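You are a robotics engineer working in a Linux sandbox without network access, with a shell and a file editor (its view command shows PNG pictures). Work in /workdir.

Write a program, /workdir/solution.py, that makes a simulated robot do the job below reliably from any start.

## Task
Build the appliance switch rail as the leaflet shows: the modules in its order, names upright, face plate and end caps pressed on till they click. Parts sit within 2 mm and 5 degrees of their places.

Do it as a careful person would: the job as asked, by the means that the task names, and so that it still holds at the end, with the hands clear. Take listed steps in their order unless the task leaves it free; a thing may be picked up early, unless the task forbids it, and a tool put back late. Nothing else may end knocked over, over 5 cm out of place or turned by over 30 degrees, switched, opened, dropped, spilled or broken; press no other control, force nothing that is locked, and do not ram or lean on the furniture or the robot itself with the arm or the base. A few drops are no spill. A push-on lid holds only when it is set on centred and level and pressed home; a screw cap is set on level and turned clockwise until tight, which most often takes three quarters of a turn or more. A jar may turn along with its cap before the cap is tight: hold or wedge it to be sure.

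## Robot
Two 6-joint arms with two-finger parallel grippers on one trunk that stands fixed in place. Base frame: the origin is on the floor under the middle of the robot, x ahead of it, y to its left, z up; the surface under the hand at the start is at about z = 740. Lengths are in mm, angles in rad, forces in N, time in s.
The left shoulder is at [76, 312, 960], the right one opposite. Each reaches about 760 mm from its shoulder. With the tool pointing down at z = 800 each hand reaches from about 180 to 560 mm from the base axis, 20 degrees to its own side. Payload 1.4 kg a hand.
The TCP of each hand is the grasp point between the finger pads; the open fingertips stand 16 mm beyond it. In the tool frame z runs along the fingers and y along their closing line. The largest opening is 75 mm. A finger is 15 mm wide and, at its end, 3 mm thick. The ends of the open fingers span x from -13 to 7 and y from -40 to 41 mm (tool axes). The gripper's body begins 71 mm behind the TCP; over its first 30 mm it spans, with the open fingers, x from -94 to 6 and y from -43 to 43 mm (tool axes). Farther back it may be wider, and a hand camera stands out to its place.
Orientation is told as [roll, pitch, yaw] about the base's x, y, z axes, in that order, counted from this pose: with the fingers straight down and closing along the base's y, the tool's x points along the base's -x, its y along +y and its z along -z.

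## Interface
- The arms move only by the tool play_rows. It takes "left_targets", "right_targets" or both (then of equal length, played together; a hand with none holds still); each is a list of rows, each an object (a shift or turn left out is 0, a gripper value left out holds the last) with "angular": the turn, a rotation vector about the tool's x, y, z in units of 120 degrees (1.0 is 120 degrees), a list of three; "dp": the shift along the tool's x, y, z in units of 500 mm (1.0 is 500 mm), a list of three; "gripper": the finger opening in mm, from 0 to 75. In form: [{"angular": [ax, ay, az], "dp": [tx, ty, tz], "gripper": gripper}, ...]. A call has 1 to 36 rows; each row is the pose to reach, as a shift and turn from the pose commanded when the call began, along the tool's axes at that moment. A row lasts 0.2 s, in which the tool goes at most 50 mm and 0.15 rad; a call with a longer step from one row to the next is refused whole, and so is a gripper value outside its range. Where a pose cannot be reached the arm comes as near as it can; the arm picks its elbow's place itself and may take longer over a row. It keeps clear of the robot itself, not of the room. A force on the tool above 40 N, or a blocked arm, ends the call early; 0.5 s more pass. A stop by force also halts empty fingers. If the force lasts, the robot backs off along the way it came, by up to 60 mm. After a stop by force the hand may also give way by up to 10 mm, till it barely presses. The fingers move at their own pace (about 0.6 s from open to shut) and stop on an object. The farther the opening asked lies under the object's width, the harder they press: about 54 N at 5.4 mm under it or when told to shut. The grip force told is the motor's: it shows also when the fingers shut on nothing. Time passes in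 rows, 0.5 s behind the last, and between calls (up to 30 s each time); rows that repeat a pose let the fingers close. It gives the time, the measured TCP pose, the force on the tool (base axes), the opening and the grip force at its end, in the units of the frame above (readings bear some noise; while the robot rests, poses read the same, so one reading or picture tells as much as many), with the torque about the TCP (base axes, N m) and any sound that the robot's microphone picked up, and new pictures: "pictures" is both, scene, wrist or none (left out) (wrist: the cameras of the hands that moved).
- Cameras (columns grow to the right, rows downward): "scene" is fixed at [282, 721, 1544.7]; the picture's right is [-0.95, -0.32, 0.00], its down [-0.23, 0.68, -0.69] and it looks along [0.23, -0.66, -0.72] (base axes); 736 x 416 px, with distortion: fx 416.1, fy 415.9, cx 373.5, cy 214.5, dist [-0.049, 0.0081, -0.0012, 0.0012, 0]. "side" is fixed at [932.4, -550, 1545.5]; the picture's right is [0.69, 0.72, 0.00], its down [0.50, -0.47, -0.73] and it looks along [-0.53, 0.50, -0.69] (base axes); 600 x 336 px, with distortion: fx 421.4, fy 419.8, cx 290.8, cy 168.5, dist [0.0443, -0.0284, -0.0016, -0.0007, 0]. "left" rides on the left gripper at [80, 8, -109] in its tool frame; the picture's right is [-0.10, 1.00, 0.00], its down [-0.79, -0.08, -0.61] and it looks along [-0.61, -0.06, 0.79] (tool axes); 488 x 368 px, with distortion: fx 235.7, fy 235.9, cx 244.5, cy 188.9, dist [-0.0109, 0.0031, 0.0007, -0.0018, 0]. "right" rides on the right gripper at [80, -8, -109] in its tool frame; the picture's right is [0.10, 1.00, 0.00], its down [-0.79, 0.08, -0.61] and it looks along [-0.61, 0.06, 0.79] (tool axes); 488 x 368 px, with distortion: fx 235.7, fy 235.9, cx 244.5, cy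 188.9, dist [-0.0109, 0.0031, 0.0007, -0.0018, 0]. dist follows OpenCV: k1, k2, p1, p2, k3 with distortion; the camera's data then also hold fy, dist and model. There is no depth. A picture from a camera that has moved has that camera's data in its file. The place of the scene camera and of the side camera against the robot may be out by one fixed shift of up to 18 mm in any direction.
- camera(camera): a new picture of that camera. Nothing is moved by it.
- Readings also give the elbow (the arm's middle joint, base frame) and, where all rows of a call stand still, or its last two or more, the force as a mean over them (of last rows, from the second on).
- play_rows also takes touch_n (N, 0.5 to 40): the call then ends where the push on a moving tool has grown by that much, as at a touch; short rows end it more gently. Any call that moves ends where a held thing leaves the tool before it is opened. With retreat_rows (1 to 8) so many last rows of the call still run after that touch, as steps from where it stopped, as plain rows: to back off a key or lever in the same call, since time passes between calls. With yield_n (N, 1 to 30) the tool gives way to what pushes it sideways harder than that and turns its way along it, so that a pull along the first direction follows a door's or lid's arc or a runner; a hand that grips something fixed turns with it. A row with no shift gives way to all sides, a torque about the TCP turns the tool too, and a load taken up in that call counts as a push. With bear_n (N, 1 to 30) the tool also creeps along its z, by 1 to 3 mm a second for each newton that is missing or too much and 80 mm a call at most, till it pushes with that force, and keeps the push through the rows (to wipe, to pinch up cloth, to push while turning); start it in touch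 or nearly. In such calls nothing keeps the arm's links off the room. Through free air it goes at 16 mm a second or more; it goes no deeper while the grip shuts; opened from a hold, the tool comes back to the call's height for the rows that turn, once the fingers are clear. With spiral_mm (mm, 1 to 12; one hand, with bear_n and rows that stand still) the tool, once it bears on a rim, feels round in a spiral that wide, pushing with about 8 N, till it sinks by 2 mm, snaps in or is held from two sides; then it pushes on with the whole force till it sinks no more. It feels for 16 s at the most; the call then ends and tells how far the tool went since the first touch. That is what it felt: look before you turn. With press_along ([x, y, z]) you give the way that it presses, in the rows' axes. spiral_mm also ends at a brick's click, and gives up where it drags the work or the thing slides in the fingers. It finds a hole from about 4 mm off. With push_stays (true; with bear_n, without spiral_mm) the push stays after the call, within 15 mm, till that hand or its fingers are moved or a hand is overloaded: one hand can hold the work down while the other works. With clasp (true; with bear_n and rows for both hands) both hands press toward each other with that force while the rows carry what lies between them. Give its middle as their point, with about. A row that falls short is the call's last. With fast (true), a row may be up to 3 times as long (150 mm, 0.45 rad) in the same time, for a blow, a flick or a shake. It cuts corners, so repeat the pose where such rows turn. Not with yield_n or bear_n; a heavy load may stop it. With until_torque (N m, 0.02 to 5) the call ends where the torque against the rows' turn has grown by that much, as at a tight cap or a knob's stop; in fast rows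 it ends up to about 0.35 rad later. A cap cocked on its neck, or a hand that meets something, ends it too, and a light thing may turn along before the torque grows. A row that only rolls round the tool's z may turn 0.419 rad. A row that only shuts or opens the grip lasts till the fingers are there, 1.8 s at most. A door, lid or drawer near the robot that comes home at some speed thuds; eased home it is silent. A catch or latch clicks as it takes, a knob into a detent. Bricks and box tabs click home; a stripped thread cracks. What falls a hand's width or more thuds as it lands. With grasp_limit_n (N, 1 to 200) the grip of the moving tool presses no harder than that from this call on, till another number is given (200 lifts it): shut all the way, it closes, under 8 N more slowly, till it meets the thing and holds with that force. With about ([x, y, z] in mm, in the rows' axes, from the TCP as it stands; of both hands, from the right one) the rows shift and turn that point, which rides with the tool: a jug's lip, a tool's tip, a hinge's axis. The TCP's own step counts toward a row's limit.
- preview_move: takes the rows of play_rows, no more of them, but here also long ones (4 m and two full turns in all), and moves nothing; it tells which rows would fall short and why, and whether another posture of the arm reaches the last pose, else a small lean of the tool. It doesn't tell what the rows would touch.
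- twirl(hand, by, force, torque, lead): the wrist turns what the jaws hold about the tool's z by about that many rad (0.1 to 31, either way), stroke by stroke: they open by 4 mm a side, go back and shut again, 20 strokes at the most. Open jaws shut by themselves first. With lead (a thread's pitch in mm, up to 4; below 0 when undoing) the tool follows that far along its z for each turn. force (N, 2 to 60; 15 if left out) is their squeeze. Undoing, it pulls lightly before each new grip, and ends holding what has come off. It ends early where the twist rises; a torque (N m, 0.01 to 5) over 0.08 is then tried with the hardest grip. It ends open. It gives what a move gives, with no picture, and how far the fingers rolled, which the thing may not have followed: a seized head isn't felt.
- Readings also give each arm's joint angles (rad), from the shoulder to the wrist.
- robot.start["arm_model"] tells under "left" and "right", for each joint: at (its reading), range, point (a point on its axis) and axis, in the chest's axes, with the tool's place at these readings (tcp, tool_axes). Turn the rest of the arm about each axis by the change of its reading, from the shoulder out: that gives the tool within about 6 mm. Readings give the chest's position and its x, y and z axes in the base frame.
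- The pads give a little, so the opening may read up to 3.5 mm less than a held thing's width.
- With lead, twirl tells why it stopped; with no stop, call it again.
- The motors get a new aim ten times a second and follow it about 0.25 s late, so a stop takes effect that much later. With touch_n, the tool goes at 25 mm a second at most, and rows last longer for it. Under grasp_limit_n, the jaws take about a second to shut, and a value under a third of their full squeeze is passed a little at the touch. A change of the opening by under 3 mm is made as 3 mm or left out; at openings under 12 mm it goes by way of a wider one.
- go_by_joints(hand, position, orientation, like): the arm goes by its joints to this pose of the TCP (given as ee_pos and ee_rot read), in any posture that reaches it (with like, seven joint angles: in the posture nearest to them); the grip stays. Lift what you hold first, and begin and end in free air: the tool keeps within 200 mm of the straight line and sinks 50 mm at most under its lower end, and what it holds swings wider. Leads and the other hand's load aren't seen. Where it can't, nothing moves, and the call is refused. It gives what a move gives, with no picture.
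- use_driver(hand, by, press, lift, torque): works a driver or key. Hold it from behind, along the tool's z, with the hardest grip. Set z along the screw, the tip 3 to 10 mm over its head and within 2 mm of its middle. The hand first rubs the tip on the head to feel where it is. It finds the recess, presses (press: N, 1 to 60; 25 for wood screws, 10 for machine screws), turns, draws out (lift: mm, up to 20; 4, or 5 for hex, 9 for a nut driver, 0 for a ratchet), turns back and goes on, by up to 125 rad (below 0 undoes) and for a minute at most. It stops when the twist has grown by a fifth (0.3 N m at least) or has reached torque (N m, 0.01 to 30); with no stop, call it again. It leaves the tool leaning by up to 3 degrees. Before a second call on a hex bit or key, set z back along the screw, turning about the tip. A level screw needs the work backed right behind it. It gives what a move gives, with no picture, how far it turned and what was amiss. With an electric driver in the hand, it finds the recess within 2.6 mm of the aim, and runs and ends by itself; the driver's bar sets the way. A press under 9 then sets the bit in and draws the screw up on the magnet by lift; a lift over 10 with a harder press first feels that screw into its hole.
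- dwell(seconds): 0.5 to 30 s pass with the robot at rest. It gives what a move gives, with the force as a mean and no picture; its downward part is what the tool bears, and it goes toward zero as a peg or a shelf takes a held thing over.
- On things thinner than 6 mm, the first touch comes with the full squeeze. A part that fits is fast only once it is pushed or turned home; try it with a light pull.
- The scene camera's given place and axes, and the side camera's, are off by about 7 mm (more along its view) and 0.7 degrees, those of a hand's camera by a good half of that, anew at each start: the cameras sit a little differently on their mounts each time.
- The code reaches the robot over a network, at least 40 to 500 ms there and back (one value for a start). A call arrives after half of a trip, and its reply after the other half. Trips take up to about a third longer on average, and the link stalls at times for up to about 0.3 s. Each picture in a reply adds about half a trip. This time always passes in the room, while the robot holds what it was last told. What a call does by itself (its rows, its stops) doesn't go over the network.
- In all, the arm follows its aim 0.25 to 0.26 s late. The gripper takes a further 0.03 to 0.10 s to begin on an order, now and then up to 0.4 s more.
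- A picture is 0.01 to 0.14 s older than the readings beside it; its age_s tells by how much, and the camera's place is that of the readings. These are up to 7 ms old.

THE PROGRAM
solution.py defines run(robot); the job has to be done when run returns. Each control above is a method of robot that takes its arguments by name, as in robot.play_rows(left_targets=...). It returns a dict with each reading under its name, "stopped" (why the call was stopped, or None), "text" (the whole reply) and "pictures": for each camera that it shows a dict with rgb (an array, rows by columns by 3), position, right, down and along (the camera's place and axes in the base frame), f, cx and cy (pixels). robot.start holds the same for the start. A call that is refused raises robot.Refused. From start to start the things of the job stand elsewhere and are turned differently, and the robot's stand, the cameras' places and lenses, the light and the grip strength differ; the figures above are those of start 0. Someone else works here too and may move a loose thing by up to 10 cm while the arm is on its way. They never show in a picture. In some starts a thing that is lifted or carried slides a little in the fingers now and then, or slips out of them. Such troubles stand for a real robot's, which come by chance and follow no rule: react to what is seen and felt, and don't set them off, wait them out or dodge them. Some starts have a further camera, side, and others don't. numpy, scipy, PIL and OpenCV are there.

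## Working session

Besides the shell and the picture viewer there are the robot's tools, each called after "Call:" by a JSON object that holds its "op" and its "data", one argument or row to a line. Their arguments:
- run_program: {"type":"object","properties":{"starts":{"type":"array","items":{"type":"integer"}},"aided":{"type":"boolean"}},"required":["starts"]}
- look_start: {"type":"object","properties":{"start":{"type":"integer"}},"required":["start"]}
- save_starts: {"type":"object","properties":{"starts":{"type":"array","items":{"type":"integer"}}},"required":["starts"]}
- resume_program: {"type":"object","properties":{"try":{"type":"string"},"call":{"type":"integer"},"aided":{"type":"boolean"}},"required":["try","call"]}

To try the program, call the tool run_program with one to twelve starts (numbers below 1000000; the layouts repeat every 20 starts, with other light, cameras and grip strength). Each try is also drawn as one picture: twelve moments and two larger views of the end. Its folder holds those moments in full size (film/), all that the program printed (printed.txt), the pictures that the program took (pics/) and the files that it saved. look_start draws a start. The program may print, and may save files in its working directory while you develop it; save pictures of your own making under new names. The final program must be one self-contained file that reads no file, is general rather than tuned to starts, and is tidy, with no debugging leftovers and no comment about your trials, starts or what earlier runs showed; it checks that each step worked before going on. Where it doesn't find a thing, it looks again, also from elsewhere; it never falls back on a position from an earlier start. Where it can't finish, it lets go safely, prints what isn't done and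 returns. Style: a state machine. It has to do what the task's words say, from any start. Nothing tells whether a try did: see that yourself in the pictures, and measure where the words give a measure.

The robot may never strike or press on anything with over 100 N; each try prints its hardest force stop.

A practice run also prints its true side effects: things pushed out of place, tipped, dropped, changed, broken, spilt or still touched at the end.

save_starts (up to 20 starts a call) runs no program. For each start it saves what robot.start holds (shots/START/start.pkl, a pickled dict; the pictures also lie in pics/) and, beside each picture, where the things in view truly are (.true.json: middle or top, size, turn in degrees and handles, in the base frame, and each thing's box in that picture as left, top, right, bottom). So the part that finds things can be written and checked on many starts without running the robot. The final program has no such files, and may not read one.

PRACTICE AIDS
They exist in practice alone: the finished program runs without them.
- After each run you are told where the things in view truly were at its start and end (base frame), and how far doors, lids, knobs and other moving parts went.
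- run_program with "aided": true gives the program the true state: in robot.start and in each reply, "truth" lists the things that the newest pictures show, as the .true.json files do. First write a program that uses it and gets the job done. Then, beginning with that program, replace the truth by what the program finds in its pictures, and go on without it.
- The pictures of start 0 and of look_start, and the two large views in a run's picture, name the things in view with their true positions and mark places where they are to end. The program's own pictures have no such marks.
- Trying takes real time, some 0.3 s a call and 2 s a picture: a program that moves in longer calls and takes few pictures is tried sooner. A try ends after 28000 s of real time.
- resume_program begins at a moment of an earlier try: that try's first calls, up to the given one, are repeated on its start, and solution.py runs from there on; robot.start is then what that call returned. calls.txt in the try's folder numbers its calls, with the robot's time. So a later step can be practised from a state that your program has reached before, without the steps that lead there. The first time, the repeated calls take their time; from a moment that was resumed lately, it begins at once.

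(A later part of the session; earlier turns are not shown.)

```bash
cd /workdir && cat src/c_view.py src/d_belief.py
```

```text
# --------------------------------------------------------------------------- pictures

# Outline of the left hand's shut fingers as its camera sees them, in the tool frame.
FINGER_OUTLINE = np.array([
    [(5.8, -25.3, -57.8), (6.2, -24.8, -52.9), (6.0, -7.45, -11.1), (6.1, -1.8, 19.2),
     (1.6, -0.3, 16.85), (-5.25, -0.1, 16.2), (-18.1, -0.2, 2.55), (-54.7, -2.4, -40.55)],
    [(3.9, 24.95, -65.2), (5.95, 23.3, -48.9), (6.0, 7.4, -11.0), (6.0, 2.55, 15.7),
     (5.1, 0.35, 16.65), (-4.9, 0.15, 16.05), (-17.1, 0.2, 2.9), (-45.9, 2.05, -29.45)]])
FINGER_TIP = np.array([0.5, 0.0, 16.3])


def finger_outlines(side, opening):
    outlines = FINGER_OUTLINE + np.array([-Y, Y])[:, None] * opening / 2
    return outlines * (1, 1 if side == "left" else -1, 1)


def twisted(twists, points):
    """The points moved by each of the twists."""
    turned = np.array([rotation(twist[3:]).T for twist in twists], np.float32)
    return points.astype(np.float32) @ turned + twists[:, None, :3].astype(np.float32)


def climb(score, cov, tries):
    """The twist of the best score, from ever narrower random draws with the covariance cov."""
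    random, root = np.random.default_rng(0), np.linalg.cholesky(cov + 1e-10 * np.eye(6))
    best = np.zeros((1, 6))
    for width, count, keep in ((1.4, tries, 16), (0.45, tries // 2, 6), (0.15, tries // 4, 1)):
        draws = np.r_[best, best[np.arange(count) % len(best)] + width * random.standard_normal((count, 6))]
        best = draws[np.argsort(0.002 * (draws ** 2).sum(1) - score(draws @ root.T))[:keep]]
    return root @ best[0]


def direction_of(normal):
    return np.round(np.arctan2(normal[:, 1], normal[:, 0]) * 8 / np.pi).astype(int) % 8


def edge_strengths(image):
    """Edge strength from 0 to 1 for eight directions of the edge's normal."""
    smooth = cv2.GaussianBlur(image, (0, 0), 0.8)
    gx, gy = cv2.Sobel(smooth, -1, 1, 0) / 8, cv2.Sobel(smooth, -1, 0, 1) / 8
    slopes = np.array([np.linalg.norm(gx * np.cos(a) + gy * np.sin(a), axis=2) for a in np.arange(8) * np.pi / 8], np.float32)
    strengths = np.maximum(slopes - 1.2 * np.roll(slopes, 4, 0), 0)
    return strengths / (strengths + 4)


def hsv(rgb):
    """Hue in degrees, saturation and value from 0 to 1."""
    rgb = np.asarray(rgb, np.float32)
    return np.moveaxis(cv2.cvtColor(rgb.reshape(1, -1, 3) / 255, cv2.COLOR_RGB2HSV).reshape(rgb.shape), -1, 0)


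class View:
    """One picture with its camera model. T is the camera's pose."""

    def __init__(self, picture):
        self.rgb = picture["rgb"]
        self.height, self.width = self.rgb.shape[:2]
        self.focal = np.array([picture["f"], picture.get("fy", picture["f"])])
        self.centre = np.array([picture["cx"], picture["cy"]]) - 0.5
        self.dist = np.array(picture.get("dist", np.zeros(5)), float)
        u, _, vt = np.linalg.svd(np.array([picture["right"], picture["down"], picture["along"]]).T)
        self.T = pose(picture["position"], u @ vt)
        self.image = cv2.GaussianBlur(12 * np.sqrt(self.rgb.astype(np.float32) + 6), (0, 0), 0.6)
        self.mask = np.zeros((self.height, self.width), np.uint8)
        self.maps = None
        self.brightness = np.percentile(self.rgb.max(2), 85) / 255

    def pixels(self, points):
        """Pixels of points given in the camera frame."""
        depth = np.maximum(points[..., 2], 1e-3)
        x, y = np.clip(points[..., 0] / depth, -2, 2), np.clip(points[..., 1] / depth, -2, 2)
        k1, k2, p1, p2 = self.dist[:4].tolist()
        r2 = x * x + y * y
        radial = 1 + k1 * r2 + k2 * r2 * r2
        bent = np.stack([x * radial + 2 * p1 * x * y + p2 * (r2 + 2 * x * x),
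                         y * radial + 2 * p2 * x * y + p1 * (r2 + 2 * y * y)], -1)
        return bent * self.focal + self.centre

    def project(self, points):
        return self.pixels(carry(inverse(self.T), points))

    def cells(self, points):
        """Rows and columns of the pixels nearest to points given in the camera frame."""
        uv = self.pixels(points).round().astype(int)
        return np.clip(uv[..., 1], 0, self.height - 1), np.clip(uv[..., 0], 0, self.width - 1)

    def sample(self, uv, image=None):
        uv = uv.astype(np.float32)
        image = self.image if image is None else image
        return cv2.remap(image, uv[..., 0], uv[..., 1], cv2.INTER_LINEAR, borderMode=cv2.BORDER_REPLICATE)

    def clear(self, uv):
        """Which pixels lie in the picture and aren't hidden by the gripper."""
        u, v = uv[..., 0], uv[..., 1]
        inside = (u > 3) & (u < self.width - 4) & (v > 3) & (v < self.height - 4)
        return inside & (self.mask[(v * inside).astype(int), (u * inside).astype(int)] == 0)

    def hide_gripper(self, outlines, mount):
        fingers = self.pixels(carry(inverse(mount), outlines))
        for uv in fingers:
            polygon = np.r_[uv, [(uv[-1, 0], self.height), (uv[0, 0], self.height)]]
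            cv2.fillPoly(self.mask, [polygon.round().astype(np.int32)], 1)
        self.mask[int(fingers[:, 0, 1].min()) - 8:] = 1
        self.mask = cv2.dilate(self.mask, np.ones((7, 7), np.uint8))

    def visible(self, part, parts):
        """Indices of the part's edge points that this camera can see."""
        shape, T = part.shape, part.world
        eye = carry(inverse(T), self.T[:3, 3])
        rays = eye - shape.points
        facing = np.einsum("nkj,nj->nk", shape.normals, rays).max(1) > 0.08 * np.linalg.norm(rays, axis=1)
        local = carry(inverse(self.T) @ T, shape.points)
        index = np.flatnonzero(facing & (local[:, 2] > 30) & self.clear(self.pixels(local)))
        for other in parts:
            if not len(index):
                break
            M = inverse(other.world) @ T
            points = carry(M, shape.points[index])
            rays = carry(M, eye) - points
            share = np.clip(((other.shape.centre - points) * rays).sum(1) / (rays * rays).sum(1), 0, 1)
            near = np.linalg.norm(points + share[:, None] * rays - other.shape.centre, axis=1) < other.shape.radius + 1
            if not near.any():
                continue
            points, rays = points[near, None], rays[near, None] + 1e-9
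            shrink, start = (0.3, 0.0) if other is part else (-0.5, 0.005)
            a = (other.shape.boxes[:, 0] + shrink - points) / rays
            b = (other.shape.boxes[:, 1] - shrink - points) / rays
            enter, leave = np.minimum(a, b).max(2), np.maximum(a, b).min(2)
            near[near] = ((enter < leave) & (leave > start) & (enter < 1) & ((enter > start) | (other is not part))).any(1)
            index = index[~near]
        return index

    def edges(self, M, points, along):
        """Camera points, pixels, pixel normals and pixels per mm of edges in the frame M."""
        local = carry(M, points)
        uv = self.pixels(local)
        tangent = (self.pixels(local + 0.1 * along @ M[:3, :3].T) - uv) * 10
        scale = np.maximum(np.linalg.norm(tangent, axis=1), 1e-9)
        return local, uv, np.c_[-tangent[:, 1], tangent[:, 0]] / scale[:, None], scale

    def find_edges(self, uv, normal, spread):
        """Offset along the normal and weight of the best edge near each pixel."""
        reach = int(2 * spread + 1.5)
        steps = np.arange(-reach - 0.5, reach + 0.6, 0.5)
        line = uv[:, None] + steps[:, None] * normal[:, None]
        tangent = np.c_[normal[:, 1], -normal[:, 0]][:, None]
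        profile = sum(self.sample(line + k * tangent) for k in (-1, 0, 1)) / 3
        slope = np.linalg.norm(profile[:, 2:] - profile[:, :-2], axis=2)
        before, at, after, steps = slope[:, :-2], slope[:, 1:-1], slope[:, 2:], steps[2:-2]
        score = (at >= before) * (at > after) * at / (at + 12) * np.exp(-steps ** 2 / (2 * spread ** 2))
        best = np.arange(len(uv)), score.argmax(1)
        a, b, c = before[best], at[best], after[best]
        offset = steps[best[1]] + 0.5 * np.clip(0.5 * (a - c) / np.minimum(a - 2 * b + c, -1e-6), -1, 1)
        return offset, np.clip((b - 3) / 10, 0, 1) * (score[best] > 0)

    def pull(self, local, normal):
        """How the pixels move along their normals with a twist of the points about the camera."""
        depth = local[:, 2:]
        linear = self.focal[0] * np.c_[normal, -(normal * local[:, :2]).sum(1, keepdims=True) / depth] / depth
        return np.c_[linear, np.cross(local, linear)]

    def edge_maps(self):
        if self.maps is None:
            self.maps = np.array([cv2.GaussianBlur(np.where(self.mask > 0, np.float32(0.15), strength), (0, 0), 0.8)
                                  for strength in edge_strengths(self.image)])
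        return self.maps

    def wood(self):
        """How much each pixel looks like the board's wood, from 0 to 1."""
        hue, saturation, _ = hsv(cv2.GaussianBlur(self.rgb, (0, 0), 1.0))
        return np.clip((saturation - 0.2) / 0.12, 0, 1) * np.clip((14 - np.abs(hue - 29)) / 5, 0, 1)

    def flatten(self, T, half, step, image):
        """An image as it lies on the xy plane of T, rows along x, and which of its cells are in view."""
        xs, ys = (np.arange(-h, h + 1e-6, step) for h in half)
        uv = self.project(carry(T, np.stack(np.broadcast_arrays(xs[:, None], ys[None], 0.0), -1)))
        return self.sample(uv, image), self.clear(uv)

    def search(self, chosen, parts, cov, tries=1200):
        """The twist of the chosen parts about the camera, drawn from cov, that fits the edges best."""
        if [part.kind for part in chosen] == ["board"] and tries > 1200:
            return self.search_wood(chosen[0], cov, tries)
        found = []
        for part in chosen:
            index = self.visible(part, parts)
            if len(index):
                found.append(self.edges(inverse(self.T) @ part.world, part.shape.points[index], part.shape.along[index]))
        if sum(len(local) for local, *_ in found) < 12:
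            return np.zeros(6)
        local, _, normal, scale = (np.concatenate(column) for column in zip(*found))
        some = np.random.default_rng(0).permutation(len(local))[:260]
        local, weight, direction = local[some], np.minimum(scale[some], 2), direction_of(normal[some])
        maps = self.edge_maps()

        def score(twists):
            return maps[(direction, *self.cells(twisted(twists, local)))] @ weight / weight.sum()

        return climb(score, cov, tries)

    def search_wood(self, board, cov, tries):
        """The twist of the board about the camera that lays its outline where the wood ends."""
        M = inverse(self.T) @ board.T
        top = np.flatnonzero((board.shape.points[:, 2] == 0) & (carry(M, board.shape.points)[:, 2] > 60))[::2]
        points, outward = board.shape.points[top], board.shape.normals[top, 1]
        near = ((inverse(M)[:3, 3] - points) * outward).sum(1) > 0
        inner, outer = carry(M, points - 5 * outward), carry(M, points + 5 * outward - np.outer(near, BOARD_THICK * Z))
        wood = np.where(self.mask > 0, 0.4, cv2.GaussianBlur(self.wood(), (0, 0), 1.5))
        wood[[0, -1]] = wood[:, [0, -1]] = 0.4
        return climb(lambda twists: (wood[self.cells(twisted(twists, inner))] - wood[self.cells(twisted(twists, outer))]).mean(1), cov, tries)


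def fit_mount(view, side, opening, nominal):
    """The camera's true pose in the tool frame, from the outline of the fingers in its picture."""
    points, along, inward = [], [], []
    for outline, sign in zip(finger_outlines(side, opening), (1, -1) if side == "left" else (-1, 1)):
        for a, b, count in zip(outline, outline[1:], (5, 14, 10, 1, 4, 8, 12)):
            for share in (np.arange(count) + 0.5) / count:
                points.append(a + (b - a) * share)
                along.append((b - a) / np.linalg.norm(b - a))
                inward.append(sign)
    points, along = np.array(points), np.array(along)
    local, _, normal, _ = view.edges(inverse(nominal), points, along)
    shifts = np.array(np.meshgrid(*[np.arange(-8, 8.1)] * 3)).reshape(3, -1).T
    uv = view.pixels(local + shifts[:, None])
    grey = cv2.GaussianBlur(view.image.sum(2), (0, 0), 1.0)
    contrast = (view.sample(uv - 1.5 * normal, grey) - view.sample(uv + 1.5 * normal, grey)) * inward
    mount = nominal @ pose(-shifts[(contrast / (np.abs(contrast) + 40)).sum(1).argmax()])
    prior = np.diag(1 / np.array([3, 3, 3, 0.004, 0.004, 0.004]) ** 2)
    for spread in (3, 2, 2, 1.5, 1.2, 1, 1):
        local, uv, normal, _ = view.edges(inverse(mount), points, along)
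        offset, weight = view.find_edges(uv, normal, spread)
        weight = 3 * weight / (1 + (2 * offset / spread) ** 2)
        J = -view.pull(local, normal)
        away = to_twist(inverse(nominal) @ mount)
        mount = mount @ from_twist(np.linalg.solve(prior + (J.T * weight) @ J, J.T @ (weight * offset) - prior @ away))
    return mount


# --------------------------------------------------------------------------- the filter

POOR_MATCH = 0.65


def spread6(flat, high, tip, spin):
    """Covariance of a part's pose: mm sideways, mm up, degrees of tipping, degrees about z."""
    return np.diag(np.r_[flat, flat, high, np.radians([tip, tip, spin])] ** 2)


def in_grip(part, across, slide, rock, swing):
    """Covariance of a held part: it slides and swings between the pads more than across them."""
    M = adjoint(inverse(part.T))
    return M @ np.diag(np.r_[slide, across, slide, np.radians([rock, swing, rock])] ** 2) @ M.T


class Belief:
    """Joint Kalman filter over the reading errors of the arms and the poses of the parts."""

    def __init__(self):
        self.cov = np.zeros((0, 0))
        self.rows = {}
        self.parts = []

    def enter(self, thing, cov):
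        """Takes a thing in, or forgets what was known about it."""
        if thing not in self.rows:
            self.rows[thing] = slice(len(self.cov), len(self.cov) + len(cov))
            self.cov = np.pad(self.cov, (0, len(cov)))
            if isinstance(thing, Part):
                self.parts.append(thing)
        rows = self.rows[thing]
        self.cov[rows], self.cov[:, rows] = 0, 0
        self.cov[rows, rows] = cov

    def anchor(self, board, arms, flat, spin):
        """Lets the board define the room's frame; the doubt about its place goes to both arms alike."""
        self.enter(board, spread6(0.1, 0.3, 0.02, 0.01))
        common = np.zeros((len(self.cov), 3))
        for arm in arms:
            first = self.rows[arm].start
            common[first, 2] = arm.axes[0, 2]
            common[first + 12:first + 15] = np.c_[X, Y, np.cross(Z, arm.pivots[0] - board.T[:3, 3])]
        self.cov += common @ np.diag([flat ** 2, flat ** 2, np.radians(spin) ** 2]) @ common.T

    def loosen(self, thing, cov):
        self.cov[self.rows[thing], self.rows[thing]] += cov

    def fade(self, arm, keep, noise):
        """Lets the passing share of an arm's error decay while the arm moves."""
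        rows = slice(self.rows[arm].stop - 6, self.rows[arm].stop)
        arm.error[-6:] *= keep
        self.cov[rows] *= keep
        self.cov[:, rows] *= keep
        self.cov[rows, rows] += noise

    def correct(self, step):
        for thing, rows in self.rows.items():
            thing.correct(step[rows])

    def snapshot(self):
        return self.cov.copy(), [(thing, thing.T if isinstance(thing, Part) else thing.error.copy()) for thing in self.rows]

    def restore(self, snapshot):
        self.cov = snapshot[0].copy()
        for thing, state in snapshot[1]:
            if isinstance(thing, Part):
                thing.T = state
            else:
                thing.correct(state - thing.error)

    def observe(self, arm, view, ignore=()):
        """Fits the picture; where the fit is poor, tries again with more freedom."""
        parts = [part for part in self.parts if part not in ignore and part.holder in (None, arm)]
        before = self.snapshot()
        score = self.update(arm, view, parts)
        poor = [part for part in parts if part.seen > 40 and part.match < POOR_MATCH and part.kind != "board"]
        if poor or score < 0.75:
            first, matches = self.snapshot(), [(part.seen, part.match) for part in parts]
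            self.restore(before)
            if score < 0.75:
                self.loosen(arm, np.diag(np.r_[np.zeros(21), [3.0] * 3, [0.012] * 3] ** 2))
            for part in poor:
                self.loosen(part, in_grip(part, 0.3, 4.0, 0.5, 6.0) if part.holder else spread6(2.5, 0, 0, np.degrees(2 / part.shape.radius)))
            if self.update(arm, view, parts) < score + 0.01:
                self.restore(first)
                view.T = arm.camera
                for part, (seen, match) in zip(parts, matches):
                    part.seen, part.match = seen, match

    def doubt(self, part):
        """Roughly how far, in mm, the part's edges may lie from where they are thought to be."""
        variance = np.diag(self.cov)[self.rows[part]]
        return np.sqrt(variance[:3].max() + variance[3:].max() * part.shape.radius ** 2)

    def update(self, arm, view, parts):
        """One filter step with a picture of the arm's camera. Returns the share of edges that match."""
        rows, prior = self.rows[arm], np.linalg.inv(self.cov)
        total = np.zeros(len(prior))
        vague = [part for part in parts if self.doubt(part) > (1.5 if part.holder else 2.5)]
        groups = [(arm, [part for part in parts if not part.holder and part not in vague])]
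        for thing, chosen in groups + [(part, [part]) for part in vague]:
            view.T, own = arm.camera, self.rows[thing]
            J = -arm.camera_jacobian() if thing is arm else adjoint(inverse(view.T) @ thing.world)
            cov = J @ self.cov[own, own] @ J.T
            twist = view.search(chosen, parts, cov, 6000 if np.trace(cov[3:, 3:]) > 0.04 ** 2 else 1200)
            step = np.zeros(len(prior))
            step[own] = self.cov[own, own] @ J.T @ np.linalg.solve(cov + 1e-10 * np.eye(6), twist)
            total += step
            self.correct(step)
        for stage, spread in enumerate((2.5, 2.0, 1.6, 1.3, 1.1, 1.1) if len(parts) > 1 else (4, 4, 3, 2.5, 2, 1.6, 1.3, 1.1)):
            view.T = arm.camera
            if stage % 2 == 0:
                shown = [(part, view.visible(part, parts)) for part in parts]
            found = []
            for part, index in shown:
                part.seen, part.match = len(index), 0.0
                if len(index):
                    points = part.shape.points[index]
                    _, uv, normal, scale = view.edges(inverse(view.T) @ part.world, points, part.shape.along[index])
                    offset, weight = view.find_edges(uv, normal, spread)
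                    part.match = np.mean((np.abs(offset) < 1) & (weight > 0.1))
                    found.append((part, points, uv + offset[:, None] * normal, normal, weight * np.minimum(scale / 1.5, 1)))
            for _ in range(2):
                information, gradient = prior.copy(), -prior @ total
                to_camera, camera_jacobian = inverse(arm.camera), arm.camera_jacobian()
                for part, points, target, normal, weight in found:
                    M = to_camera @ part.world
                    local = carry(M, points)
                    miss = ((target - view.pixels(local)) * normal).sum(1)
                    weight = 0.7 * weight / (1 + (2 * miss / spread) ** 2)
                    pull = view.pull(local, normal)
                    chain = np.zeros((6, len(prior)))
                    chain[:, self.rows[part]] = adjoint(M)
                    if part.holder is not arm:
                        chain[:, rows] = -camera_jacobian
                    information += chain.T @ ((pull.T * weight) @ pull) @ chain
                    gradient += chain.T @ (pull.T @ (weight * miss))
                step = np.linalg.solve(information, gradient)
                total += step
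                self.correct(step)
        view.T = arm.camera
        cov = np.linalg.inv(information)
        self.cov = (cov + cov.T) / 2
        weights = [np.sqrt(part.seen) for part in parts]
        return np.dot(weights, [part.match for part in parts]) / max(sum(weights), 1)
```

```bash
cd /workdir && cat src/e_arm.py src/f_find.py
```

```text
# --------------------------------------------------------------------------- the arms

JOINTS = [0, 1, 3, 4, 5, 6]
STIFFNESS = np.array([80, 80, 80, 10, 10, 10]) * 1000.0
FRICTION_LAG = np.array([3.5, 17, 12, 8, 8, 7]) / 1000
BACKLASH = np.array([0.003, 0, 0, 0, 0, 0])
FLEX = np.array([0.1, 0.1, 0.04, 0.05, 0.12, 0.08])
# Errors of the readings: joint offsets, joint flex, base shift, fixed and passing twist of the tool.
ERROR_SPREAD = np.r_[0.02, 0.03, 0.05, 0.07, 0.05, 0.05, [0.04] * 6, [5.0] * 6, [0.01] * 3, [1.3] * 3, [0.004] * 3]
STRAIGHTEST_ELBOW, EASY_ELBOW = 0.25, 0.55


class Trouble(Exception):
    """A step didn't work."""


class OutOfReach(Trouble):
    pass


def heard_click(reply):
    return any(line.startswith("heard") and ("snap" in line or "click" in line) for line in reply["text"].split("\n"))


class Arm:
    """One arm, steered in joint space with allowance for its soft, sticky joints."""

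    def __init__(self, robot, side, belief):
        self.robot, self.side, self.belief = robot, side, belief
        self.sign = 1 if side == "left" else -1
        model, chest = robot.start["arm_model"][side], np.array(robot.start["chest position"])
        self.zero = np.array(model["at"])[JOINTS]
        self.limits = np.array(model["range"])[JOINTS].T
        self.pivots = np.array(model["point"])[JOINTS] + chest
        axes = np.array(model["axis"])[JOINTS]
        self.axes = axes / np.linalg.norm(axes, axis=1, keepdims=True)
        u, _, vt = np.linalg.svd(np.array(model["tool_axes"]).T)
        self.zero_tool = pose(np.array(model["tcp"]) + chest, u @ vt)
        self.error = np.zeros(len(ERROR_SPREAD))
        belief.enter(self, np.diag(ERROR_SPREAD ** 2))
        self.sag, self.lag = np.zeros(6), FRICTION_LAG.copy()
        self.held, self.adrift = None, True
        self.q = np.array(robot.start[side + "_joint angles"])[JOINTS]
        self.ordered, self.slack = self.q, np.zeros(6)
        self.read(robot.start)
        self.ordered, self.last_look = self.q, self.tool
        view = View(robot.start["pictures"][side])
        self.mount = fit_mount(view, side, self.opening, inverse(self.reading) @ view.T)

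    def forward(self, q):
        """Pose of the tool and its Jacobian in the base frame."""
        T, axes, pivots = np.eye(4), [], []
        for axis, pivot, angle in zip(self.axes, self.pivots, q - self.zero):
            axes.append(T[:3, :3] @ axis)
            pivots.append(carry(T, pivot))
            R = rotation(axis * angle)
            T = T @ pose(pivot - R @ pivot, R)
        T = T @ self.zero_tool
        return T, np.hstack([np.cross(axes, T[:3, 3] - np.array(pivots)), axes]).T

    def solve(self, T, q, offsets=0.0):
        """Joint angles near q for a pose of the model, and the distance that remains."""
        scale = np.array([1, 1, 1, 200, 200, 200])
        for _ in range(60):
            now, J = self.forward(q)
            miss = np.r_[T[:3, 3] - now[:3, 3], rotvec_of(T[:3, :3] @ now[:3, :3].T)] * scale
            if np.linalg.norm(miss) < 0.02:
                break
            J = J * scale[:, None]
            step = np.linalg.solve(J.T @ J + 20 * np.eye(6), J.T @ miss)
            q = np.clip(q + step * min(1, 0.3 / np.abs(step).max()), *(self.limits + offsets))
        return q, np.linalg.norm(miss)

    def joints_for(self, T, q=None):
        """Joint readings at which the unloaded tool truly has the pose T."""
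        offsets, base, tool = self.error[:6], self.error[12:15], self.error[15:21] + self.error[21:]
        q, miss = self.solve(pose(-base) @ T @ inverse(from_twist(tool)), (self.q if q is None else q) + offsets, offsets)
        q = q - offsets
        if miss > 0.5 or q[2] < STRAIGHTEST_ELBOW or np.any(q < self.limits[0] + 0.04) or np.any(q > self.limits[1] - 0.04):
            raise OutOfReach(f"the {self.side} hand can't reach {T[:3, 3].round()}")
        return q

    def ease(self, *poses):
        """The least bend of the elbow over the poses; 0 if one is out of reach."""
        try:
            return min(self.joints_for(T, self.zero)[2] for T in poses)
        except OutOfReach:
            return 0.0

    def eased(self, T):
        """The pose T, leaning outward as far as is needed to reach it with ease."""
        outward = (T[:3, 3] - self.pivots[0]) * (1, 1, 0)
        axis = np.cross(outward / np.linalg.norm(outward), Z)
        for lean in range(0, 40, 3):
            leaning = about(T[:3, 3], turn(axis, lean)) @ T
            if self.ease(leaning) > EASY_ELBOW:
                return leaning
        return T

    def correct(self, step):
        self.error += step
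        self.locate()

    def locate(self):
        self.links = self.q - self.slack - (FLEX + self.error[6:12]) * self.load
        T, self.jacobian = self.forward(self.links + self.error[:6])
        self.tool = pose(self.error[12:15]) @ T @ from_twist(self.error[15:21] + self.error[21:])

    @property
    def camera(self):
        return self.tool @ self.mount

    def camera_jacobian(self):
        """Twist of the camera in its own frame for a change of each error term."""
        to_tool = adjoint(pose(R=self.tool[:3, :3].T))
        joints = to_tool @ self.jacobian
        return adjoint(inverse(self.mount)) @ np.hstack([joints, -joints * self.load, to_tool[:, :3], np.eye(6), np.eye(6)])

    def read(self, reply):
        roll, pitch, yaw = np.degrees(reply[self.side + "_ee_rot"])
        self.reading = pose(reply[self.side + "_ee_pos"]) @ turn(Z, yaw) @ turn(Y, pitch) @ turn(X, roll) @ DOWN
        self.q = self.solve(self.reading, np.array(reply[self.side + "_joint angles"])[JOINTS])[0]
        stretch = self.ordered - self.q - self.sag
        self.load = stretch - np.clip(stretch, -self.lag, self.lag)
        self.opening = reply[self.side + "_grip_width"]
        self.force = np.array(reply[self.side + "_ft_force"])
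        self.reply = reply
        self.locate()

    def play(self, orders, grip=None, **options):
        """Sends joint orders as rows. Returns whether a click was heard."""
        steps = [self.ordered]
        for order in orders:
            distance, angle = gap(self.forward(steps[-1])[0], self.forward(order)[0])
            count = int(max(distance / 45, angle / 8)) + 1
            steps.extend(np.linspace(steps[-1], order, count + 1)[1:])
        clicked = False
        for first in range(1, len(steps), 36):
            chunk, origin = steps[first:first + 36], inverse(self.forward(self.ordered)[0])
            twists = [to_twist(origin @ self.forward(order)[0]) for order in chunk]
            rows = [{"dp": list(t[:3] / 500), "angular": list(t[3:] / np.radians(120))} for t in twists]
            if grip is not None:
                rows = [dict(row, gripper=float(grip)) for row in rows]
            reply = self.robot.play_rows(**{self.side + "_targets": rows}, **options)
            for order in chunk:
                q = np.clip(self.q, order - self.sag - self.lag, order - self.sag + self.lag)
                self.q, self.slack = q, np.clip(self.slack + q - self.q, -BACKLASH, BACKLASH)
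            self.ordered = chunk[-1]
            self.read(reply)
            clicked |= heard_click(reply)
            if reply["stopped"]:
                self.ordered = self.q
                self.read(reply)
                raise Trouble(f"the {self.side} arm was stopped: {reply['stopped']}")
        return clicked

    def follow(self, poses, forces=None, grip=None, **options):
        """Leads the tool through true poses, one a row, pushing with the given forces."""
        links, orders = self.links, []
        lead = np.clip((self.ordered - self.q - self.sag) / self.lag, -1, 1)
        slack = self.slack
        for k, T in enumerate(poses):
            previous, links = links, self.joints_for(T, links)
            lead = np.clip(lead + (links - previous) / (0.1 * self.lag), -1, 1)
            slack = np.clip(slack + (links - previous) * 10, -BACKLASH, BACKLASH)
            q = links + slack
            orders.append(q + self.sag + lead * self.lag)
            if forces is not None:
                orders[-1] += (1 + FLEX) * (self.forward(q)[1].T @ forces[k]) / STIFFNESS
        clicked = self.play(orders, grip, **options)
        if forces is None and not self.adrift:
            miss = np.clip(q - self.q, -0.02, 0.02) * (np.abs(lead) > 0.9)
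            self.sag += 0.4 * miss
            self.lag = np.clip(self.lag + 0.15 * miss * lead, 0.4 * FRICTION_LAG, 2 * FRICTION_LAG)
        return clicked

    def move(self, *waypoints, pace=35.0, grip=None, **options):
        """Moves through free air along straight lines and eases into the last pose."""
        poses, start = [], self.tool
        for T in waypoints:
            distance, angle = gap(start, T)
            length = max(distance / pace, angle / min(6.5, pace / 3), 0.5)
            shares = np.arange(1, int(length) + 2) / (int(length) + 1)
            if T is waypoints[-1]:
                last = 1 - 1 / len(shares)
                shares = np.r_[shares[:-1], 1 - (1 - last) * np.array([0.4, 0.12, 0.02, 0])]
            poses += [blend(start, T, share) for share in shares]
            start = T
        self.follow(poses, grip=grip, **options)

    def grip(self, opening, **options):
        self.play([self.ordered] * 3, opening, **options)

    def bear(self, force):
        """Presses straight down with a force. Returns whether a click was heard."""
        aim, before = self.forward(self.ordered)[0], self.force[2]
        reply = self.robot.play_rows(**{self.side + "_targets": [{"dp": [0.0, 0.0, 0.0]}] * 10},
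                                     bear_n=force, press_along=list(aim[:3, :3].T @ -Z))
        height = self.reading[2, 3]
        self.read(reply)
        J = self.forward(self.q)[1]
        stiffness = np.linalg.inv((J / STIFFNESS) @ J.T)[2, 2]
        crept = height - self.reading[2, 3] + (self.force[2] - before) / stiffness
        self.ordered = self.q if reply["stopped"] else self.solve(shift(z=-crept) @ aim, self.ordered)[0]
        self.read(reply)
        self.adrift = True
        return heard_click(reply)

    def settle(self):
        """After a press the robot's aim is known only roughly; a move by the joints sets it anew."""
        if self.adrift:
            reply = self.robot.go_by_joints(hand=self.side, position=self.reply[self.side + "_ee_pos"],
                                            orientation=self.reply[self.side + "_ee_rot"],
                                            like=self.reply[self.side + "_joint angles"])
            self.ordered, self.adrift = self.q, False
            self.read(reply)

    def snap(self):
        view = View(self.robot.camera(camera=self.side)["pictures"][self.side])
        view.hide_gripper(finger_outlines(self.side, self.opening), self.mount)
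        view.T = self.camera
        return view

    def look(self, ignore=(), touching=False, view=None):
        """Takes a picture and brings the filter up to date with it."""
        view = view or self.snap()
        distance, angle = gap(self.last_look, self.tool)
        keep = np.exp(-distance / 200 - angle / 50 - (0.5 if touching else 0.06))
        self.belief.fade(self, keep, np.diag(ERROR_SPREAD[-6:] ** 2) * (1 - keep ** 2))
        self.locate()
        for part in self.belief.parts:
            if part.holder:
                self.belief.loosen(part, in_grip(part, 0.05, 0.15, 0.1, 0.4))
            elif part.kind != "board":
                self.belief.loosen(part, spread6(0.08, 0, 0, np.degrees(0.05 / part.shape.radius)))
        self.belief.observe(self, view, ignore)
        self.last_look = self.tool
        return view


# --------------------------------------------------------------------------- finding things


def find_board(view):
    """The board's pose from a fixed camera, and how well its outline fits, from 0 to 1."""
    step, half, band = 5.0, (500.0, 800.0), 20.0
    best = 0.0, None
    wood = view.wood()
    xs, ys = (np.abs(np.arange(-h - band, h + band + 1, step)) - h for h in BOARD_HALF)
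    beyond = np.maximum(xs[:, None], ys[None])
    inner, outer = (beyond < 0) & (beyond >= -band), beyond > 0
    template = (inner / inner.sum() - outer / outer.sum()).astype(np.float32)
    for yaw in np.arange(-90, 90, 1.0):
        plane = shift(500, 0, BOARD_Z) @ turn(Z, yaw)
        flat, shown = view.flatten(plane, half, step, wood)
        _, fit, _, (column, row) = cv2.minMaxLoc(cv2.matchTemplate(flat * shown, template, cv2.TM_CCORR))
        if fit > best[0]:
            best = fit, plane @ shift(*(np.array([row, column]) * step + BOARD_HALF + band - half))
    return best


HUES = {"red": 0.0, "yellow": 47.0, "green": 135.0, "blue": 217.0}


def colour_of(view, part, parts):
    """Name of the colour that the part's faces have in the picture."""
    index, shape = view.visible(part, parts), part.shape
    rays = carry(inverse(part.world), view.T[:3, 3]) - shape.points[index]
    normals = shape.normals[index]
    facing = np.einsum("nkj,nj->nk", normals, rays) > 0.3 * np.linalg.norm(rays, axis=1, keepdims=True)
    inside = (shape.points[index, None] - 2.5 * normals[:, ::-1])[facing]
    if len(inside) < 10:
        return None
    rgb = np.median(view.sample(view.project(carry(part.world, inside))[None], view.rgb)[0], axis=0)
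    hue, saturation, value = hsv(rgb)
    if saturation > 0.45 and value > 0.3 * view.brightness:
        for name, centre in HUES.items():
            if abs((hue - centre + 180) % 360 - 180) < (10 if name in ("red", "yellow") else 35):
                return name
    if value < 0.6 * view.brightness:
        return "dark"
    return "white" if saturation < 0.3 else None


def likely_places(view, shape, rest, plane, half, count):
    """Poses on a patch of the plane in which the shape's top outline fits the picture, best first."""
    step, pad = 1.5, int(shape.radius / 3) + 1
    points, along = carry(rest, shape.points), shape.along @ rest[:3, :3].T
    top = ((shape.normals @ rest[2, :3]).max(1) > 0.9) & (np.abs(along[:, 2]) < 0.2)
    top &= points[:, 2] > points[top, 2].max() - 7
    some = np.random.default_rng(0).permutation(np.flatnonzero(top))[:100]
    points, along = points[some], along[some]
    flat, shown = view.flatten(plane @ shift(z=np.median(points[:, 2])), half, step, view.image)
    maps = [cv2.dilate(np.where(shown, strength, np.float32(0.1)), np.ones((3, 3)))[::2, ::2] for strength in edge_strengths(flat)]
    rows, columns = maps[0].shape
    maps = np.pad(np.array(maps), ((0, 0), (pad, pad), (pad, pad)), constant_values=0.1)
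    best, best_yaw = np.zeros((2, rows, columns), np.float32)
    turned = 180 if np.allclose(rest[:3, :3], np.diag(np.diag(rest)[:3])) else 360
    for yaw in np.arange(-turned / 2, turned / 2, np.degrees(3 / shape.radius)):
        R = turn(Z, yaw)[:3, :3]
        cells = np.round((points @ R.T)[:, :2] / (2 * step)).astype(int) + pad
        directions = direction_of((along @ R.T)[:, :2] * (1, -1))
        fit = sum(maps[k, row:row + rows, column:column + columns] for k, (row, column) in zip(directions, cells))
        best_yaw[fit > best] = yaw
        best = np.maximum(best, fit)
    peaks = np.argwhere(best == cv2.dilate(best, np.ones((3, 3))))
    peaks = peaks[np.argsort(-best[tuple(peaks.T)])[:count]]
    return [plane @ shift(*(peak * 2 * step - half)) @ turn(Z, best_yaw[tuple(peak)]) @ rest for peak in peaks]


def fit_part(view, part, parts, high):
    """Shifts the part till its edges fit the picture, and returns how well they do, from 0 to 1."""
    M = adjoint(inverse(view.T) @ pose(carry(part.T, part.shape.centre)))
    cov = M @ spread6(2.0, high, 0.1, np.degrees(2.5 / part.shape.radius)) @ M.T
    part.T = view.T @ from_twist(view.search([part], parts, cov, 300)) @ inverse(view.T) @ part.T
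    index = view.visible(part, parts)
    if len(index) < 0.25 * len(part.shape.points):
        return 0.0
    _, uv, normal, _ = view.edges(inverse(view.T) @ part.T, part.shape.points[index], part.shape.along[index])
    offset, weight = view.find_edges(uv, normal, 1.1)
    return np.mean(weight * (np.abs(offset) < 1))
```

```bash
cd /workdir && cat src/h_hand.py devlib.py surv.py t5.py t6.py t7.py; python3 t7.py
```

```text
# --------------------------------------------------------------------------- handling


def raised(T, height):
    return shift(z=height) @ T


class Grasp:
    """Where the tool stands in a part's frame, and how wide the part is there."""

    def __init__(self, tip, yaw, tilt, width, opening):
        self.tip, self.width, self.opening = np.array(tip, float), width, opening
        self.T = pose(tip) @ pointing(yaw, tilt) @ pose(-FINGER_TIP)


def travel(arm, goal, height, grip=None):
    """Goes to goal by way of the given height of the TCP."""
    def over(T):
        return arm.eased(raised(T, max(0.0, height - T[2, 3])))

    waypoints = [over(T) for T in (arm.tool, goal) if T[2, 3] < height - 3]
    if arm.held and arm.tool[2, 3] < height - 30:
        waypoints.insert(0, arm.eased(raised(arm.tool, 14)))
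    if np.linalg.norm(arm.tool[:2, 3] - goal[:2, 3]) < 10 and gap(arm.tool, goal)[1] < 15:
        waypoints = []
    arm.move(*waypoints, arm.eased(goal), grip=grip)


def home_in(arm, goal, tolerance, tries=3):
    """Moves and looks till the tool is at goal(), which each look may change."""
    for _ in range(tries):
        arm.move(goal(), pace=14)
        arm.look()
        distance, angle = gap(arm.tool, goal())
        if distance < tolerance and angle < 1.5:
            break


def take(arm, part, grasp):
    """Grips a part that lies still."""
    travel(arm, raised(part.T @ grasp.T, 35), 860, grip=grasp.opening)
    arm.look()
    if gap(arm.tool, raised(part.T @ grasp.T, 35))[0] > 5:
        home_in(arm, lambda: arm.eased(raised(part.T @ grasp.T, 25)), 3.0)
    home_in(arm, lambda: part.T @ grasp.T, 2.2)
    arm.grip(0)
    if abs(arm.opening - grasp.width + 1) > 3.5:
        raise Trouble(f"the fingers didn't close on the {part.name}")
    held = inverse(arm.tool) @ part.T
    closing = held[:3, :3] @ grasp.T[:3, 1]
    middle = carry(held, grasp.tip)
    part.T = shift(y=-middle[1]) @ about(middle, pose(R=rotation(np.cross(closing, Y)))) @ held
    part.holder, arm.held = arm, part
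    arm.belief.enter(part, in_grip(part, 0.4, 0.6, 0.4, 0.8))


def bring(arm, T, clearance):
    """Carries the held part to the pose T, its underside at the height clearance on the way."""
    part = arm.held
    travel(arm, T @ inverse(part.T), clearance + arm.tool[2, 3] - part.world[2, 3])
    arm.look()


def let_go(arm, opening, rest):
    """Opens the fingers; the part stays on a level support at the height of the pose rest."""
    part, now = arm.held, arm.held.world
    part.T, part.holder, arm.held = shift(now[0, 3], now[1, 3], rest[2, 3]) @ turn(Z, heading(now)), None, None
    arm.grip(opening)
    arm.belief.enter(part, spread6(1.0, 0.2, 0.1, np.degrees(0.7 / part.shape.radius)))


def lead_part(arm, stages, pushed=(0, 0, 0)):
    """Leads the held part through (pose, force, rows) stages. Returns whether it clicked."""
    part = arm.held
    start, pushed = part.world, np.asarray(pushed, float)
    poses, forces = [], []
    for T, force, rows in stages:
        for share in np.arange(1, rows + 1) / rows:
            now = blend(start, T, share)
            poses.append(now @ inverse(part.T))
            push = pushed + (force - pushed) * share
            forces.append(np.r_[push, np.cross(carry(poses[-1], FINGER_TIP) - poses[-1][:3, 3], push)])
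        start, pushed = T, force
    return arm.follow(poses, forces)


def cornered(mouth, corner, back, height, roll, pitch):
    """A part's pose with its corner lowest, drawn back from the mouth's corner by (x, y) mm."""
    side = np.sign(corner)
    lean = turn(Y, side[0] * roll) @ turn(X, -side[1] * pitch)
    return mouth @ shift(-side[0] * back[0], -side[1] * back[1], height) @ about(corner, lean)


def set_down(arm, T, opening):
    """Stands the held part on the table or the board."""
    part = arm.held
    bring(arm, raised(T, 15), 825)
    lead_part(arm, [(raised(T, 2), 0 * Z, 3), (raised(T, -2), -1.5 * Z, 3), (raised(T, -2), -1.5 * Z, 1)])
    lead_part(arm, [(part.world, 0 * Z, 2)])
    let_go(arm, opening, T)
    arm.move(arm.eased(raised(arm.tool, 35)), pace=14)
    arm.look()


def fit_grid(arm, trough):
    grid, corner = arm.held, np.array([23.5, 125 * arm.sign, 0])

    def at(back, height, roll, pitch):
        return cornered(trough.T @ shift(z=TROUGH_HIGH), corner, back, height, roll, pitch)

    bring(arm, at((4, 5), 30, 0, 0), 810)
    home_in(arm, lambda: at((4, 5), 5, 8, 1.2) @ inverse(grid.T), 2.0)
    across, along = (trough.T[:3, :3] * np.sign(corner)).T[:2]
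    lead_part(arm, [(at((4, 5), -4, 8, 1.2), -Z, 4), (at((4, 0), -4, 8, 1.2), 4 * along - Z, 5),
                    (at((4, 0), -4, 8, -0.3), 4 * along - 2 * Z, 4), (at((0, 0), -5, 8, 0), 3 * (across + along) - 2 * Z, 5),
                    (at((0, 0), -6, 0, 0), 3 * (across + along - Z), 5), (at((0, 0), -GRID_SINK, 0, 0), -7 * Z, 4),
                    (at((0, 0), -GRID_SINK, 0, 0), -Z, 4)])
    return at((0, 0), -GRID_SINK, 0, 0)


def fit_module(arm, grid, slot):
    module, corner = arm.held, np.array([-17.5, 10.6 * arm.sign, 0])

    def at(back, height, roll, pitch):
        return cornered(grid.T @ shift(0, SLOT_Y[slot], GRID_HIGH), corner, (back, back), height, roll, pitch)

    bring(arm, at(3, 24, 5, 8), 822)
    home_in(arm, lambda: at(3, 5, 5, 8) @ inverse(module.T), 1.8)
    inward = grid.T[:3, :3] @ np.sign(corner)
    lead_part(arm, [(at(3, -2, 5, 8), -0.5 * Z, 3), (at(0, -4, 5, 8), 2.5 * inward - Z, 5),
                    (at(0, -8, 4, 6), 2 * inward - 2 * Z, 3), (at(0, -12, 0, 0), inward - 2 * Z, 3),
                    (at(0, -MODULE_SINK, 0, 0), -2 * Z, 4), (at(0, -MODULE_SINK, 0, 0), -6 * Z, 2),
                    (at(0, -MODULE_SINK, 0, 0), -Z, 3)])
    return at(0, -MODULE_SINK, 0, 0)


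import pickle,os,time,numpy as np,cv2
from rail import *
import rail,builtins
def print(*a,**k):
    with open('log.txt','a') as fh: builtins.print(*a,**k,file=fh)
if os.getcwd()=='/workdir': print=builtins.print
np.set_printoptions(precision=1,suppress=True,linewidth=200)
def overlay(view,parts,sc=2):
    im=cv2.resize(cv2.cvtColor((255*(view.rgb/255.)**.7).astype(np.uint8),cv2.COLOR_RGB2BGR),None,fx=sc,fy=sc,interpolation=cv2.INTER_CUBIC)
    for b in parts:
        i=view.visible(b,parts)
        if not len(i):continue
        for u in view.project(carry(b.world,b.shape.points[i])):cv2.circle(im,tuple(np.round(((u+.5)*sc-.5)*16).astype(int)),10,(255,0,255) if b.holder else (0,255,0),-1,cv2.LINE_AA,4)
    return cv2.rotate(im,cv2.ROTATE_180)
def truth_world(B):
    P={}
    def add(n,k,x,y,z,cov):
        P[n]=Part(n,k,shift(x,y,z));B.enter(P[n],cov)
    add('board','board',568,45,752,spread6(1,.1,.01,.1))
    add('trough','trough',484,45,752,spread6(1,.2,.05,.2));add('grid','grid',571,45,760,spread6(1,.3,.1,.3));add('plate','plate',656,45,760,spread6(1,.3,.1,.3))
    for n,x,y in[('red',493,-225),('fuse1',493,250),('blue',568,415),('fuse2',493,380),('yellow',493,315),('fuse3',568,-325),('green',493,-160),('fuse4',493,-290)]:add(n,'module',x,y,752,spread6(1,.2,.2,1))
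    add('capL','cap',493,445,754,spread6(1,.5,.5,1));add('capR','cap',493,-355,754,spread6(1,.5,.5,1))
    return P
def tw(T):
    t=to_twist(T);return np.r_[t[:3],np.degrees(t[3:])]
class Spy:
    """wraps the robot: counts calls, prints sounds"""
    def __init__(s,robot,n=0): s._r=robot;s.start=robot.start;s.Refused=robot.Refused;s.n=n;s.last=robot.start;s.truth={};pickle.dump(dict(robot.start),open('start.pkl','wb'))
    def __getattr__(s,k):
        if k.startswith('_'): raise AttributeError(k)
        f=getattr(s._r,k)
        def g(**kw):
            r=f(**kw);s.n+=1;s.last=r
            with open('replies.pkl','ab') as fh: pickle.dump((s.n,k,kw,{a:b for a,b in r.items() if a!='pictures'}),fh)
            for t in r.get('truth') or []:
                s.truth[t['name']]=t
            for line in r['text'].split('\n'):
                if 'sound' in line or 'click' in line or 'thud' in line or 'heard' in line: print('   [call',s.n,']',line[:200])
            if r['stopped']:print('   [call',s.n,'] STOPPED',r['stopped'])
            return r
        return g
def save(name,state,arms):
    rb=arms[0].robot;keep=[a.reply for a in arms]
    for a in arms:a.robot=None;a.reply=None
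    pickle.dump((rb.n,state),open(f'ck_{name}.pkl','wb'));print('CHECKPOINT',name,'after call',rb.n)
    for a,k in zip(arms,keep):a.robot=rb;a.reply=k
_look=Arm.look
def look(self,*a,**k):
    before=self.tool.copy();t=time.process_time();view=_look(self,*a,**k);n=self.robot.n
    parts=[p for p in self.belief.parts if p.holder in(None,self)]
    print(f'look {n} {self.side} corr',tw(inverse(before)@self.tool),' '.join(f'{p.name}:{p.seen}/{p.match:.2f}' for p in parts if p.seen>15),f'cpu {time.process_time()-t:.1f}')
    cv2.imwrite(f'o{n:03d}.jpg',overlay(view,parts),[cv2.IMWRITE_JPEG_QUALITY,88])
    return view
Arm.look=look
def replies(run):
    out=[];fh=open(f'/workdir/runs/{run}/replies.pkl','rb')
    while True:
        try:out.append(pickle.load(fh))
        except EOFError:return out
def load(robot,path):
    n,state=pickle.load(open('/workdir/runs/'+path,'rb'));robot=Spy(robot,n)
    for a in state[1]:a.robot=robot;a.reply=robot.start
    return robot,state
def tr_(robot,name,near=None):
    ts=[t for t in robot.last.get('truth') or [] if name in t['name']]
    if near is not None and ts: ts=[min(ts,key=lambda t:np.linalg.norm(np.array(t['centre'])-near))]
    return [(t['centre'],t['yaw']+90,t['tilt'],t['foot_top_z']) for t in ts]
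class Replay:
    """plays back the replies of a run, whatever is asked"""
    class Refused(Exception):pass
    def __init__(s,run):
        import glob,json
        s.log=replies(run);s.n=0;s.last=None
        s.start=pickle.load(open('/workdir/runs/%s/start.pkl'%run if os.path.exists('/workdir/runs/%s/start.pkl'%run) else '/workdir/shots/%s/start.pkl'%run.split('start')[1],'rb'))
        s.pics=[f for f in sorted(glob.glob(f'/workdir/runs/{run}/pics/*.png'),key=lambda f:int(f.split('/')[-1].split('_')[0])) if '/000_' not in f]
    def __getattr__(s,k):
        if k.startswith('_'): raise AttributeError(k)
        def g(**kw):
            import json
            n,name,kw0,r=s.log[s.n];s.n+=1;assert name==k,(name,k,n)
            if k=='camera':
                f=s.pics.pop(0);d=json.load(open(f[:-3]+'json'));d['rgb']=cv2.imread(f)[...,::-1].copy();r=dict(r,pictures={kw['camera']:d})
            return r
        return g
from devlib import *
def survey(robot,look):
    B=Belief();L,R=A=[Arm(robot,s,B) for s in('left','right')]
    fit,T=find_board(View(robot.start['pictures']['scene']))
    board=Part('board','board',T);B.anchor(board,A,14,1.2)
    for arm in A:
        arm.settle()
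        arm.move(arm.eased(board.T@shift(-165,arm.sign*250,200)@pointing(0,24)));look(arm,board,'end')
    for arm in A:
        arm.move(arm.eased(board.T@shift(-150,arm.sign*20,175)@pointing(0,24)));look(arm,board,'mid')
        arm.move(arm.eased(board.T@shift(100,arm.sign*30-50,130)@pointing(0,55)));look(arm,board,'leaf')
        arm.move(arm.eased(board.T@shift(-70,arm.sign*100,170)@pointing(0,24)),arm.eased(board.T@shift(-110,arm.sign*300,150)@pointing(0,22)));look(arm,board,'low')
from surv import *
import devlib
rail.Arm.look=devlib._look
out=[]
for s in(40,43,47,52,53,54):
    def look(arm,board,tag):
        view=arm.snap()
        if tag!='leaf':arm.look(view=view)
        view.maps=None;out.append((s,tag,arm.side,view,board.T.copy()))
    survey(Replay(f'018_start{s}'),look)
pickle.dump(out,open('tmp/views2.pkl','wb'))
from mont import mont
mont([overlay(v,[Part('b','board',Tb)],1) for s,tag,side,v,Tb in out if s==43 and tag!='leaf'],'v/a.jpg',3,.85)
from devlib import *
V=pickle.load(open('tmp/views2.pkl','rb'))
truth={'trough':[(484,45,752)],'grid':[(571,45,760)],'plate':[(656,45,760)],'cap':[(493,445,754),(493,-355,754)],'module':[(493,-225,752),(493,250,752),(568,415,752),(493,380,752),(493,315,752),(568,-325,752),(493,-160,752),(493,-290,752)]}
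import sys
for s,tag,side,v,Tb in V:
    if tag=='leaf' or s not in map(int,sys.argv[1:]):continue
    print('---',s,tag,side,round(v.brightness,2))
    for kind in truth:
        t=time.time();res=[]
        z={'grid':8,'plate':8,'cap':2}.get(kind,0)
        for T in likely_places(v,SHAPES[kind],np.eye(4),Tb@shift(z=z),(150,450),4 if SHAPES[kind].radius>100 else 40):
            p=Part('x',kind,T);f=fit_part(v,p,[p],3 if z else .5)
            pos=(inverse(Tb)@p.T)[:3,3]+(568,45,752);d=min((pos-q for q in truth[kind]),key=np.linalg.norm)
            res.append((f,colour_of(v,p,[p]),d,heading(inverse(Tb)@p.T),pos))
        res.sort(key=lambda r:-r[0]);out=[];seen=[]
        for f,c,d,h,pos in res:
            if any(np.linalg.norm(pos-q)<15 for q in seen):continue
            seen.append(pos);out.append(f'{f:.2f} {c} '+(f'({d[0]:.0f},{d[1]:.0f},{d[2]:.0f};{h:.0f})' if np.linalg.norm(d)<12 else f'X{pos[0]:.0f},{pos[1]:.0f}'))
        print(kind,f'{time.time()-t:.1f}s',' | '.join(out[:5 if kind=="module" else 2]))
from devlib import *
from mont import mont
V=pickle.load(open('tmp/views2.pkl','rb'))
B=Belief();P=truth_world(B);parts=[p for p in B.parts if p.kind!='board']
def fitcam(v):
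    for k in range(2):
        t=v.search(parts,parts,np.diag(np.r_[[10/(1+3*k)]*3,[.025/(1+3*k)]*3]**2),12000);v.T=v.T@inverse(from_twist(t))
    for spread in(3,2,2,1.5,1.2,1,1):
        H=np.zeros((6,6));g=np.zeros(6);m=[]
        for p in parts:
            i=v.visible(p,parts)
            if not len(i):continue
            local,uv,n,sc=v.edges(inverse(v.T)@p.T,p.shape.points[i],p.shape.along[i]);o,w=v.find_edges(uv,n,spread);m+=list(abs(o)<1)
            w=w/(1+(2*o/spread)**2);J=-v.pull(local,n);H+=(J.T*w)@J;g+=J.T@(w*o)
        v.T=v.T@from_twist(np.linalg.solve(H,g))
    return np.mean(m)
ims=[]
for s,tag,side,v,Tb in V:
    if tag=='leaf':continue
    v.T=P['board'].T@inverse(Tb)@v.T;T0=v.T.copy();m=fitcam(v)
    print(s,tag,side,round(m,2),v.T[:3,3]-T0[:3,3],np.degrees(rotvec_of(v.T[:3,:3]@T0[:3,:3].T)))
    if 0:
        im=overlay(v,B.parts,3);ims.append(im[480:,:900] if side=='left' else im[480:,-900:])

40 end left 0.91 [-0.3  0.8  0. ] [-0.1 -0.  -0.1]
40 end right 0.84 [ 0.3 -3.3 -1.1] [ 0.3 -0.   0.2]
40 mid left 0.95 [-0.4  0.6 -1.3] [-0.1 -0.1 -0.1]
40 low left 0.93 [-0.4  0.6 -1. ] [-0.1 -0.2 -0.1]
40 mid right 0.9 [-0.6 -1.4 -1.8] [ 0.  -0.3  0.1]
40 low right 0.9 [-0.5 -1.  -1.1] [ 0.1 -0.2  0.1]
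43 end left 0.91 [-0.1  1.2 -0.2] [-0.1 -0.  -0.2]
43 end right 0.92 [ 0.2 -2.9 -3.8] [ 0.2 -0.3  0.2]
43 mid left 0.94 [-0.5  1.8 -0.9] [-0.1 -0.1 -0.1]
43 low left 0.92 [-0.5  1.  -1. ] [-0.2 -0.2 -0.1]
43 mid right 0.92 [-0.3 -0.4 -2. ] [ 0.1 -0.2  0.1]
43 low right 0.94 [-0.6 -0.3  0.1] [ 0.1 -0.1  0.1]
47 end left 0.91 [0.5 0.5 1.3] [-0.1  0.2 -0.1]
47 end right 0.93 [ 0.1 -1.  -0.8] [ 0.1 -0.1  0.1]
47 mid left 0.95 [-0.4  1.5 -1.9] [-0.1 -0.2 -0. ]
47 low left 0.93 [ 0.   0.8 -1.7] [-0.1 -0.2 -0.1]
47 mid right 0.94 [-0.5 -1.1 -2.6] [ 0.  -0.3  0.1]
47 low right 0.93 [-0.1 -1.3 -1.7] [ 0.2 -0.2  0.1]
52 end left 0.78 [ 0.6 -0.5  5.2] [-0.2  0.6 -0. ]
52 end right 0.92 [-0.3 -0.2 -2.9] [ 0.  -0.3  0.1]
52 mid left 0.92 [-0.7  4.4 -0.5] [-0.2 -0.1 -0.2]
52 low left 0.82 [-1.4  0.8 -1.5] [-0.1 -0.5 -0. ]
52 mid right 0.94 [-0.5  0.7 -2.8] [-0.  -0.3  0. ]
52 low right 0.93 [-0.3  0.  -0.6] [ 0.  -0.1  0. ]
53 end left 0.93 [-0.1  4.5 -3.9] [-0.3 -0.3 -0.3]
53 end right 0.91 [ 0.3 -0.7  0.5] [0.1 0.1 0.1]
53 mid left 0.93 [-0.7  3.7  0.3] [-0.1  0.  -0.1]
53 low left 0.92 [-0.3  1.3 -1. ] [-0.2 -0.2 -0.1]
53 mid right 0.95 [-0.4 -0.9 -1.7] [ 0.  -0.2  0.1]
53 low right 0.94 [-0.2 -0.3 -0.6] [ 0.1 -0.1  0.1]
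54 end left 0.81 [-0.3  1.7 -0.9] [-0.2 -0.1 -0.1]
54 end right 0.92 [ 0.3 -1.3  0.6] [0.1 0.1 0.2]
54 mid left 0.89 [-0.8  1.8 -3.5] [-0.1 -0.5 -0.1]
54 low left 0.86 [-1.   1.3 -2.2] [-0.2 -0.5 -0. ]
54 mid right 0.94 [-0.4 -0.9 -1.3] [ 0.  -0.2  0.1]
54 low right 0.93 [-0.2 -0.7 -0.9] [ 0.1 -0.1  0.1]
```

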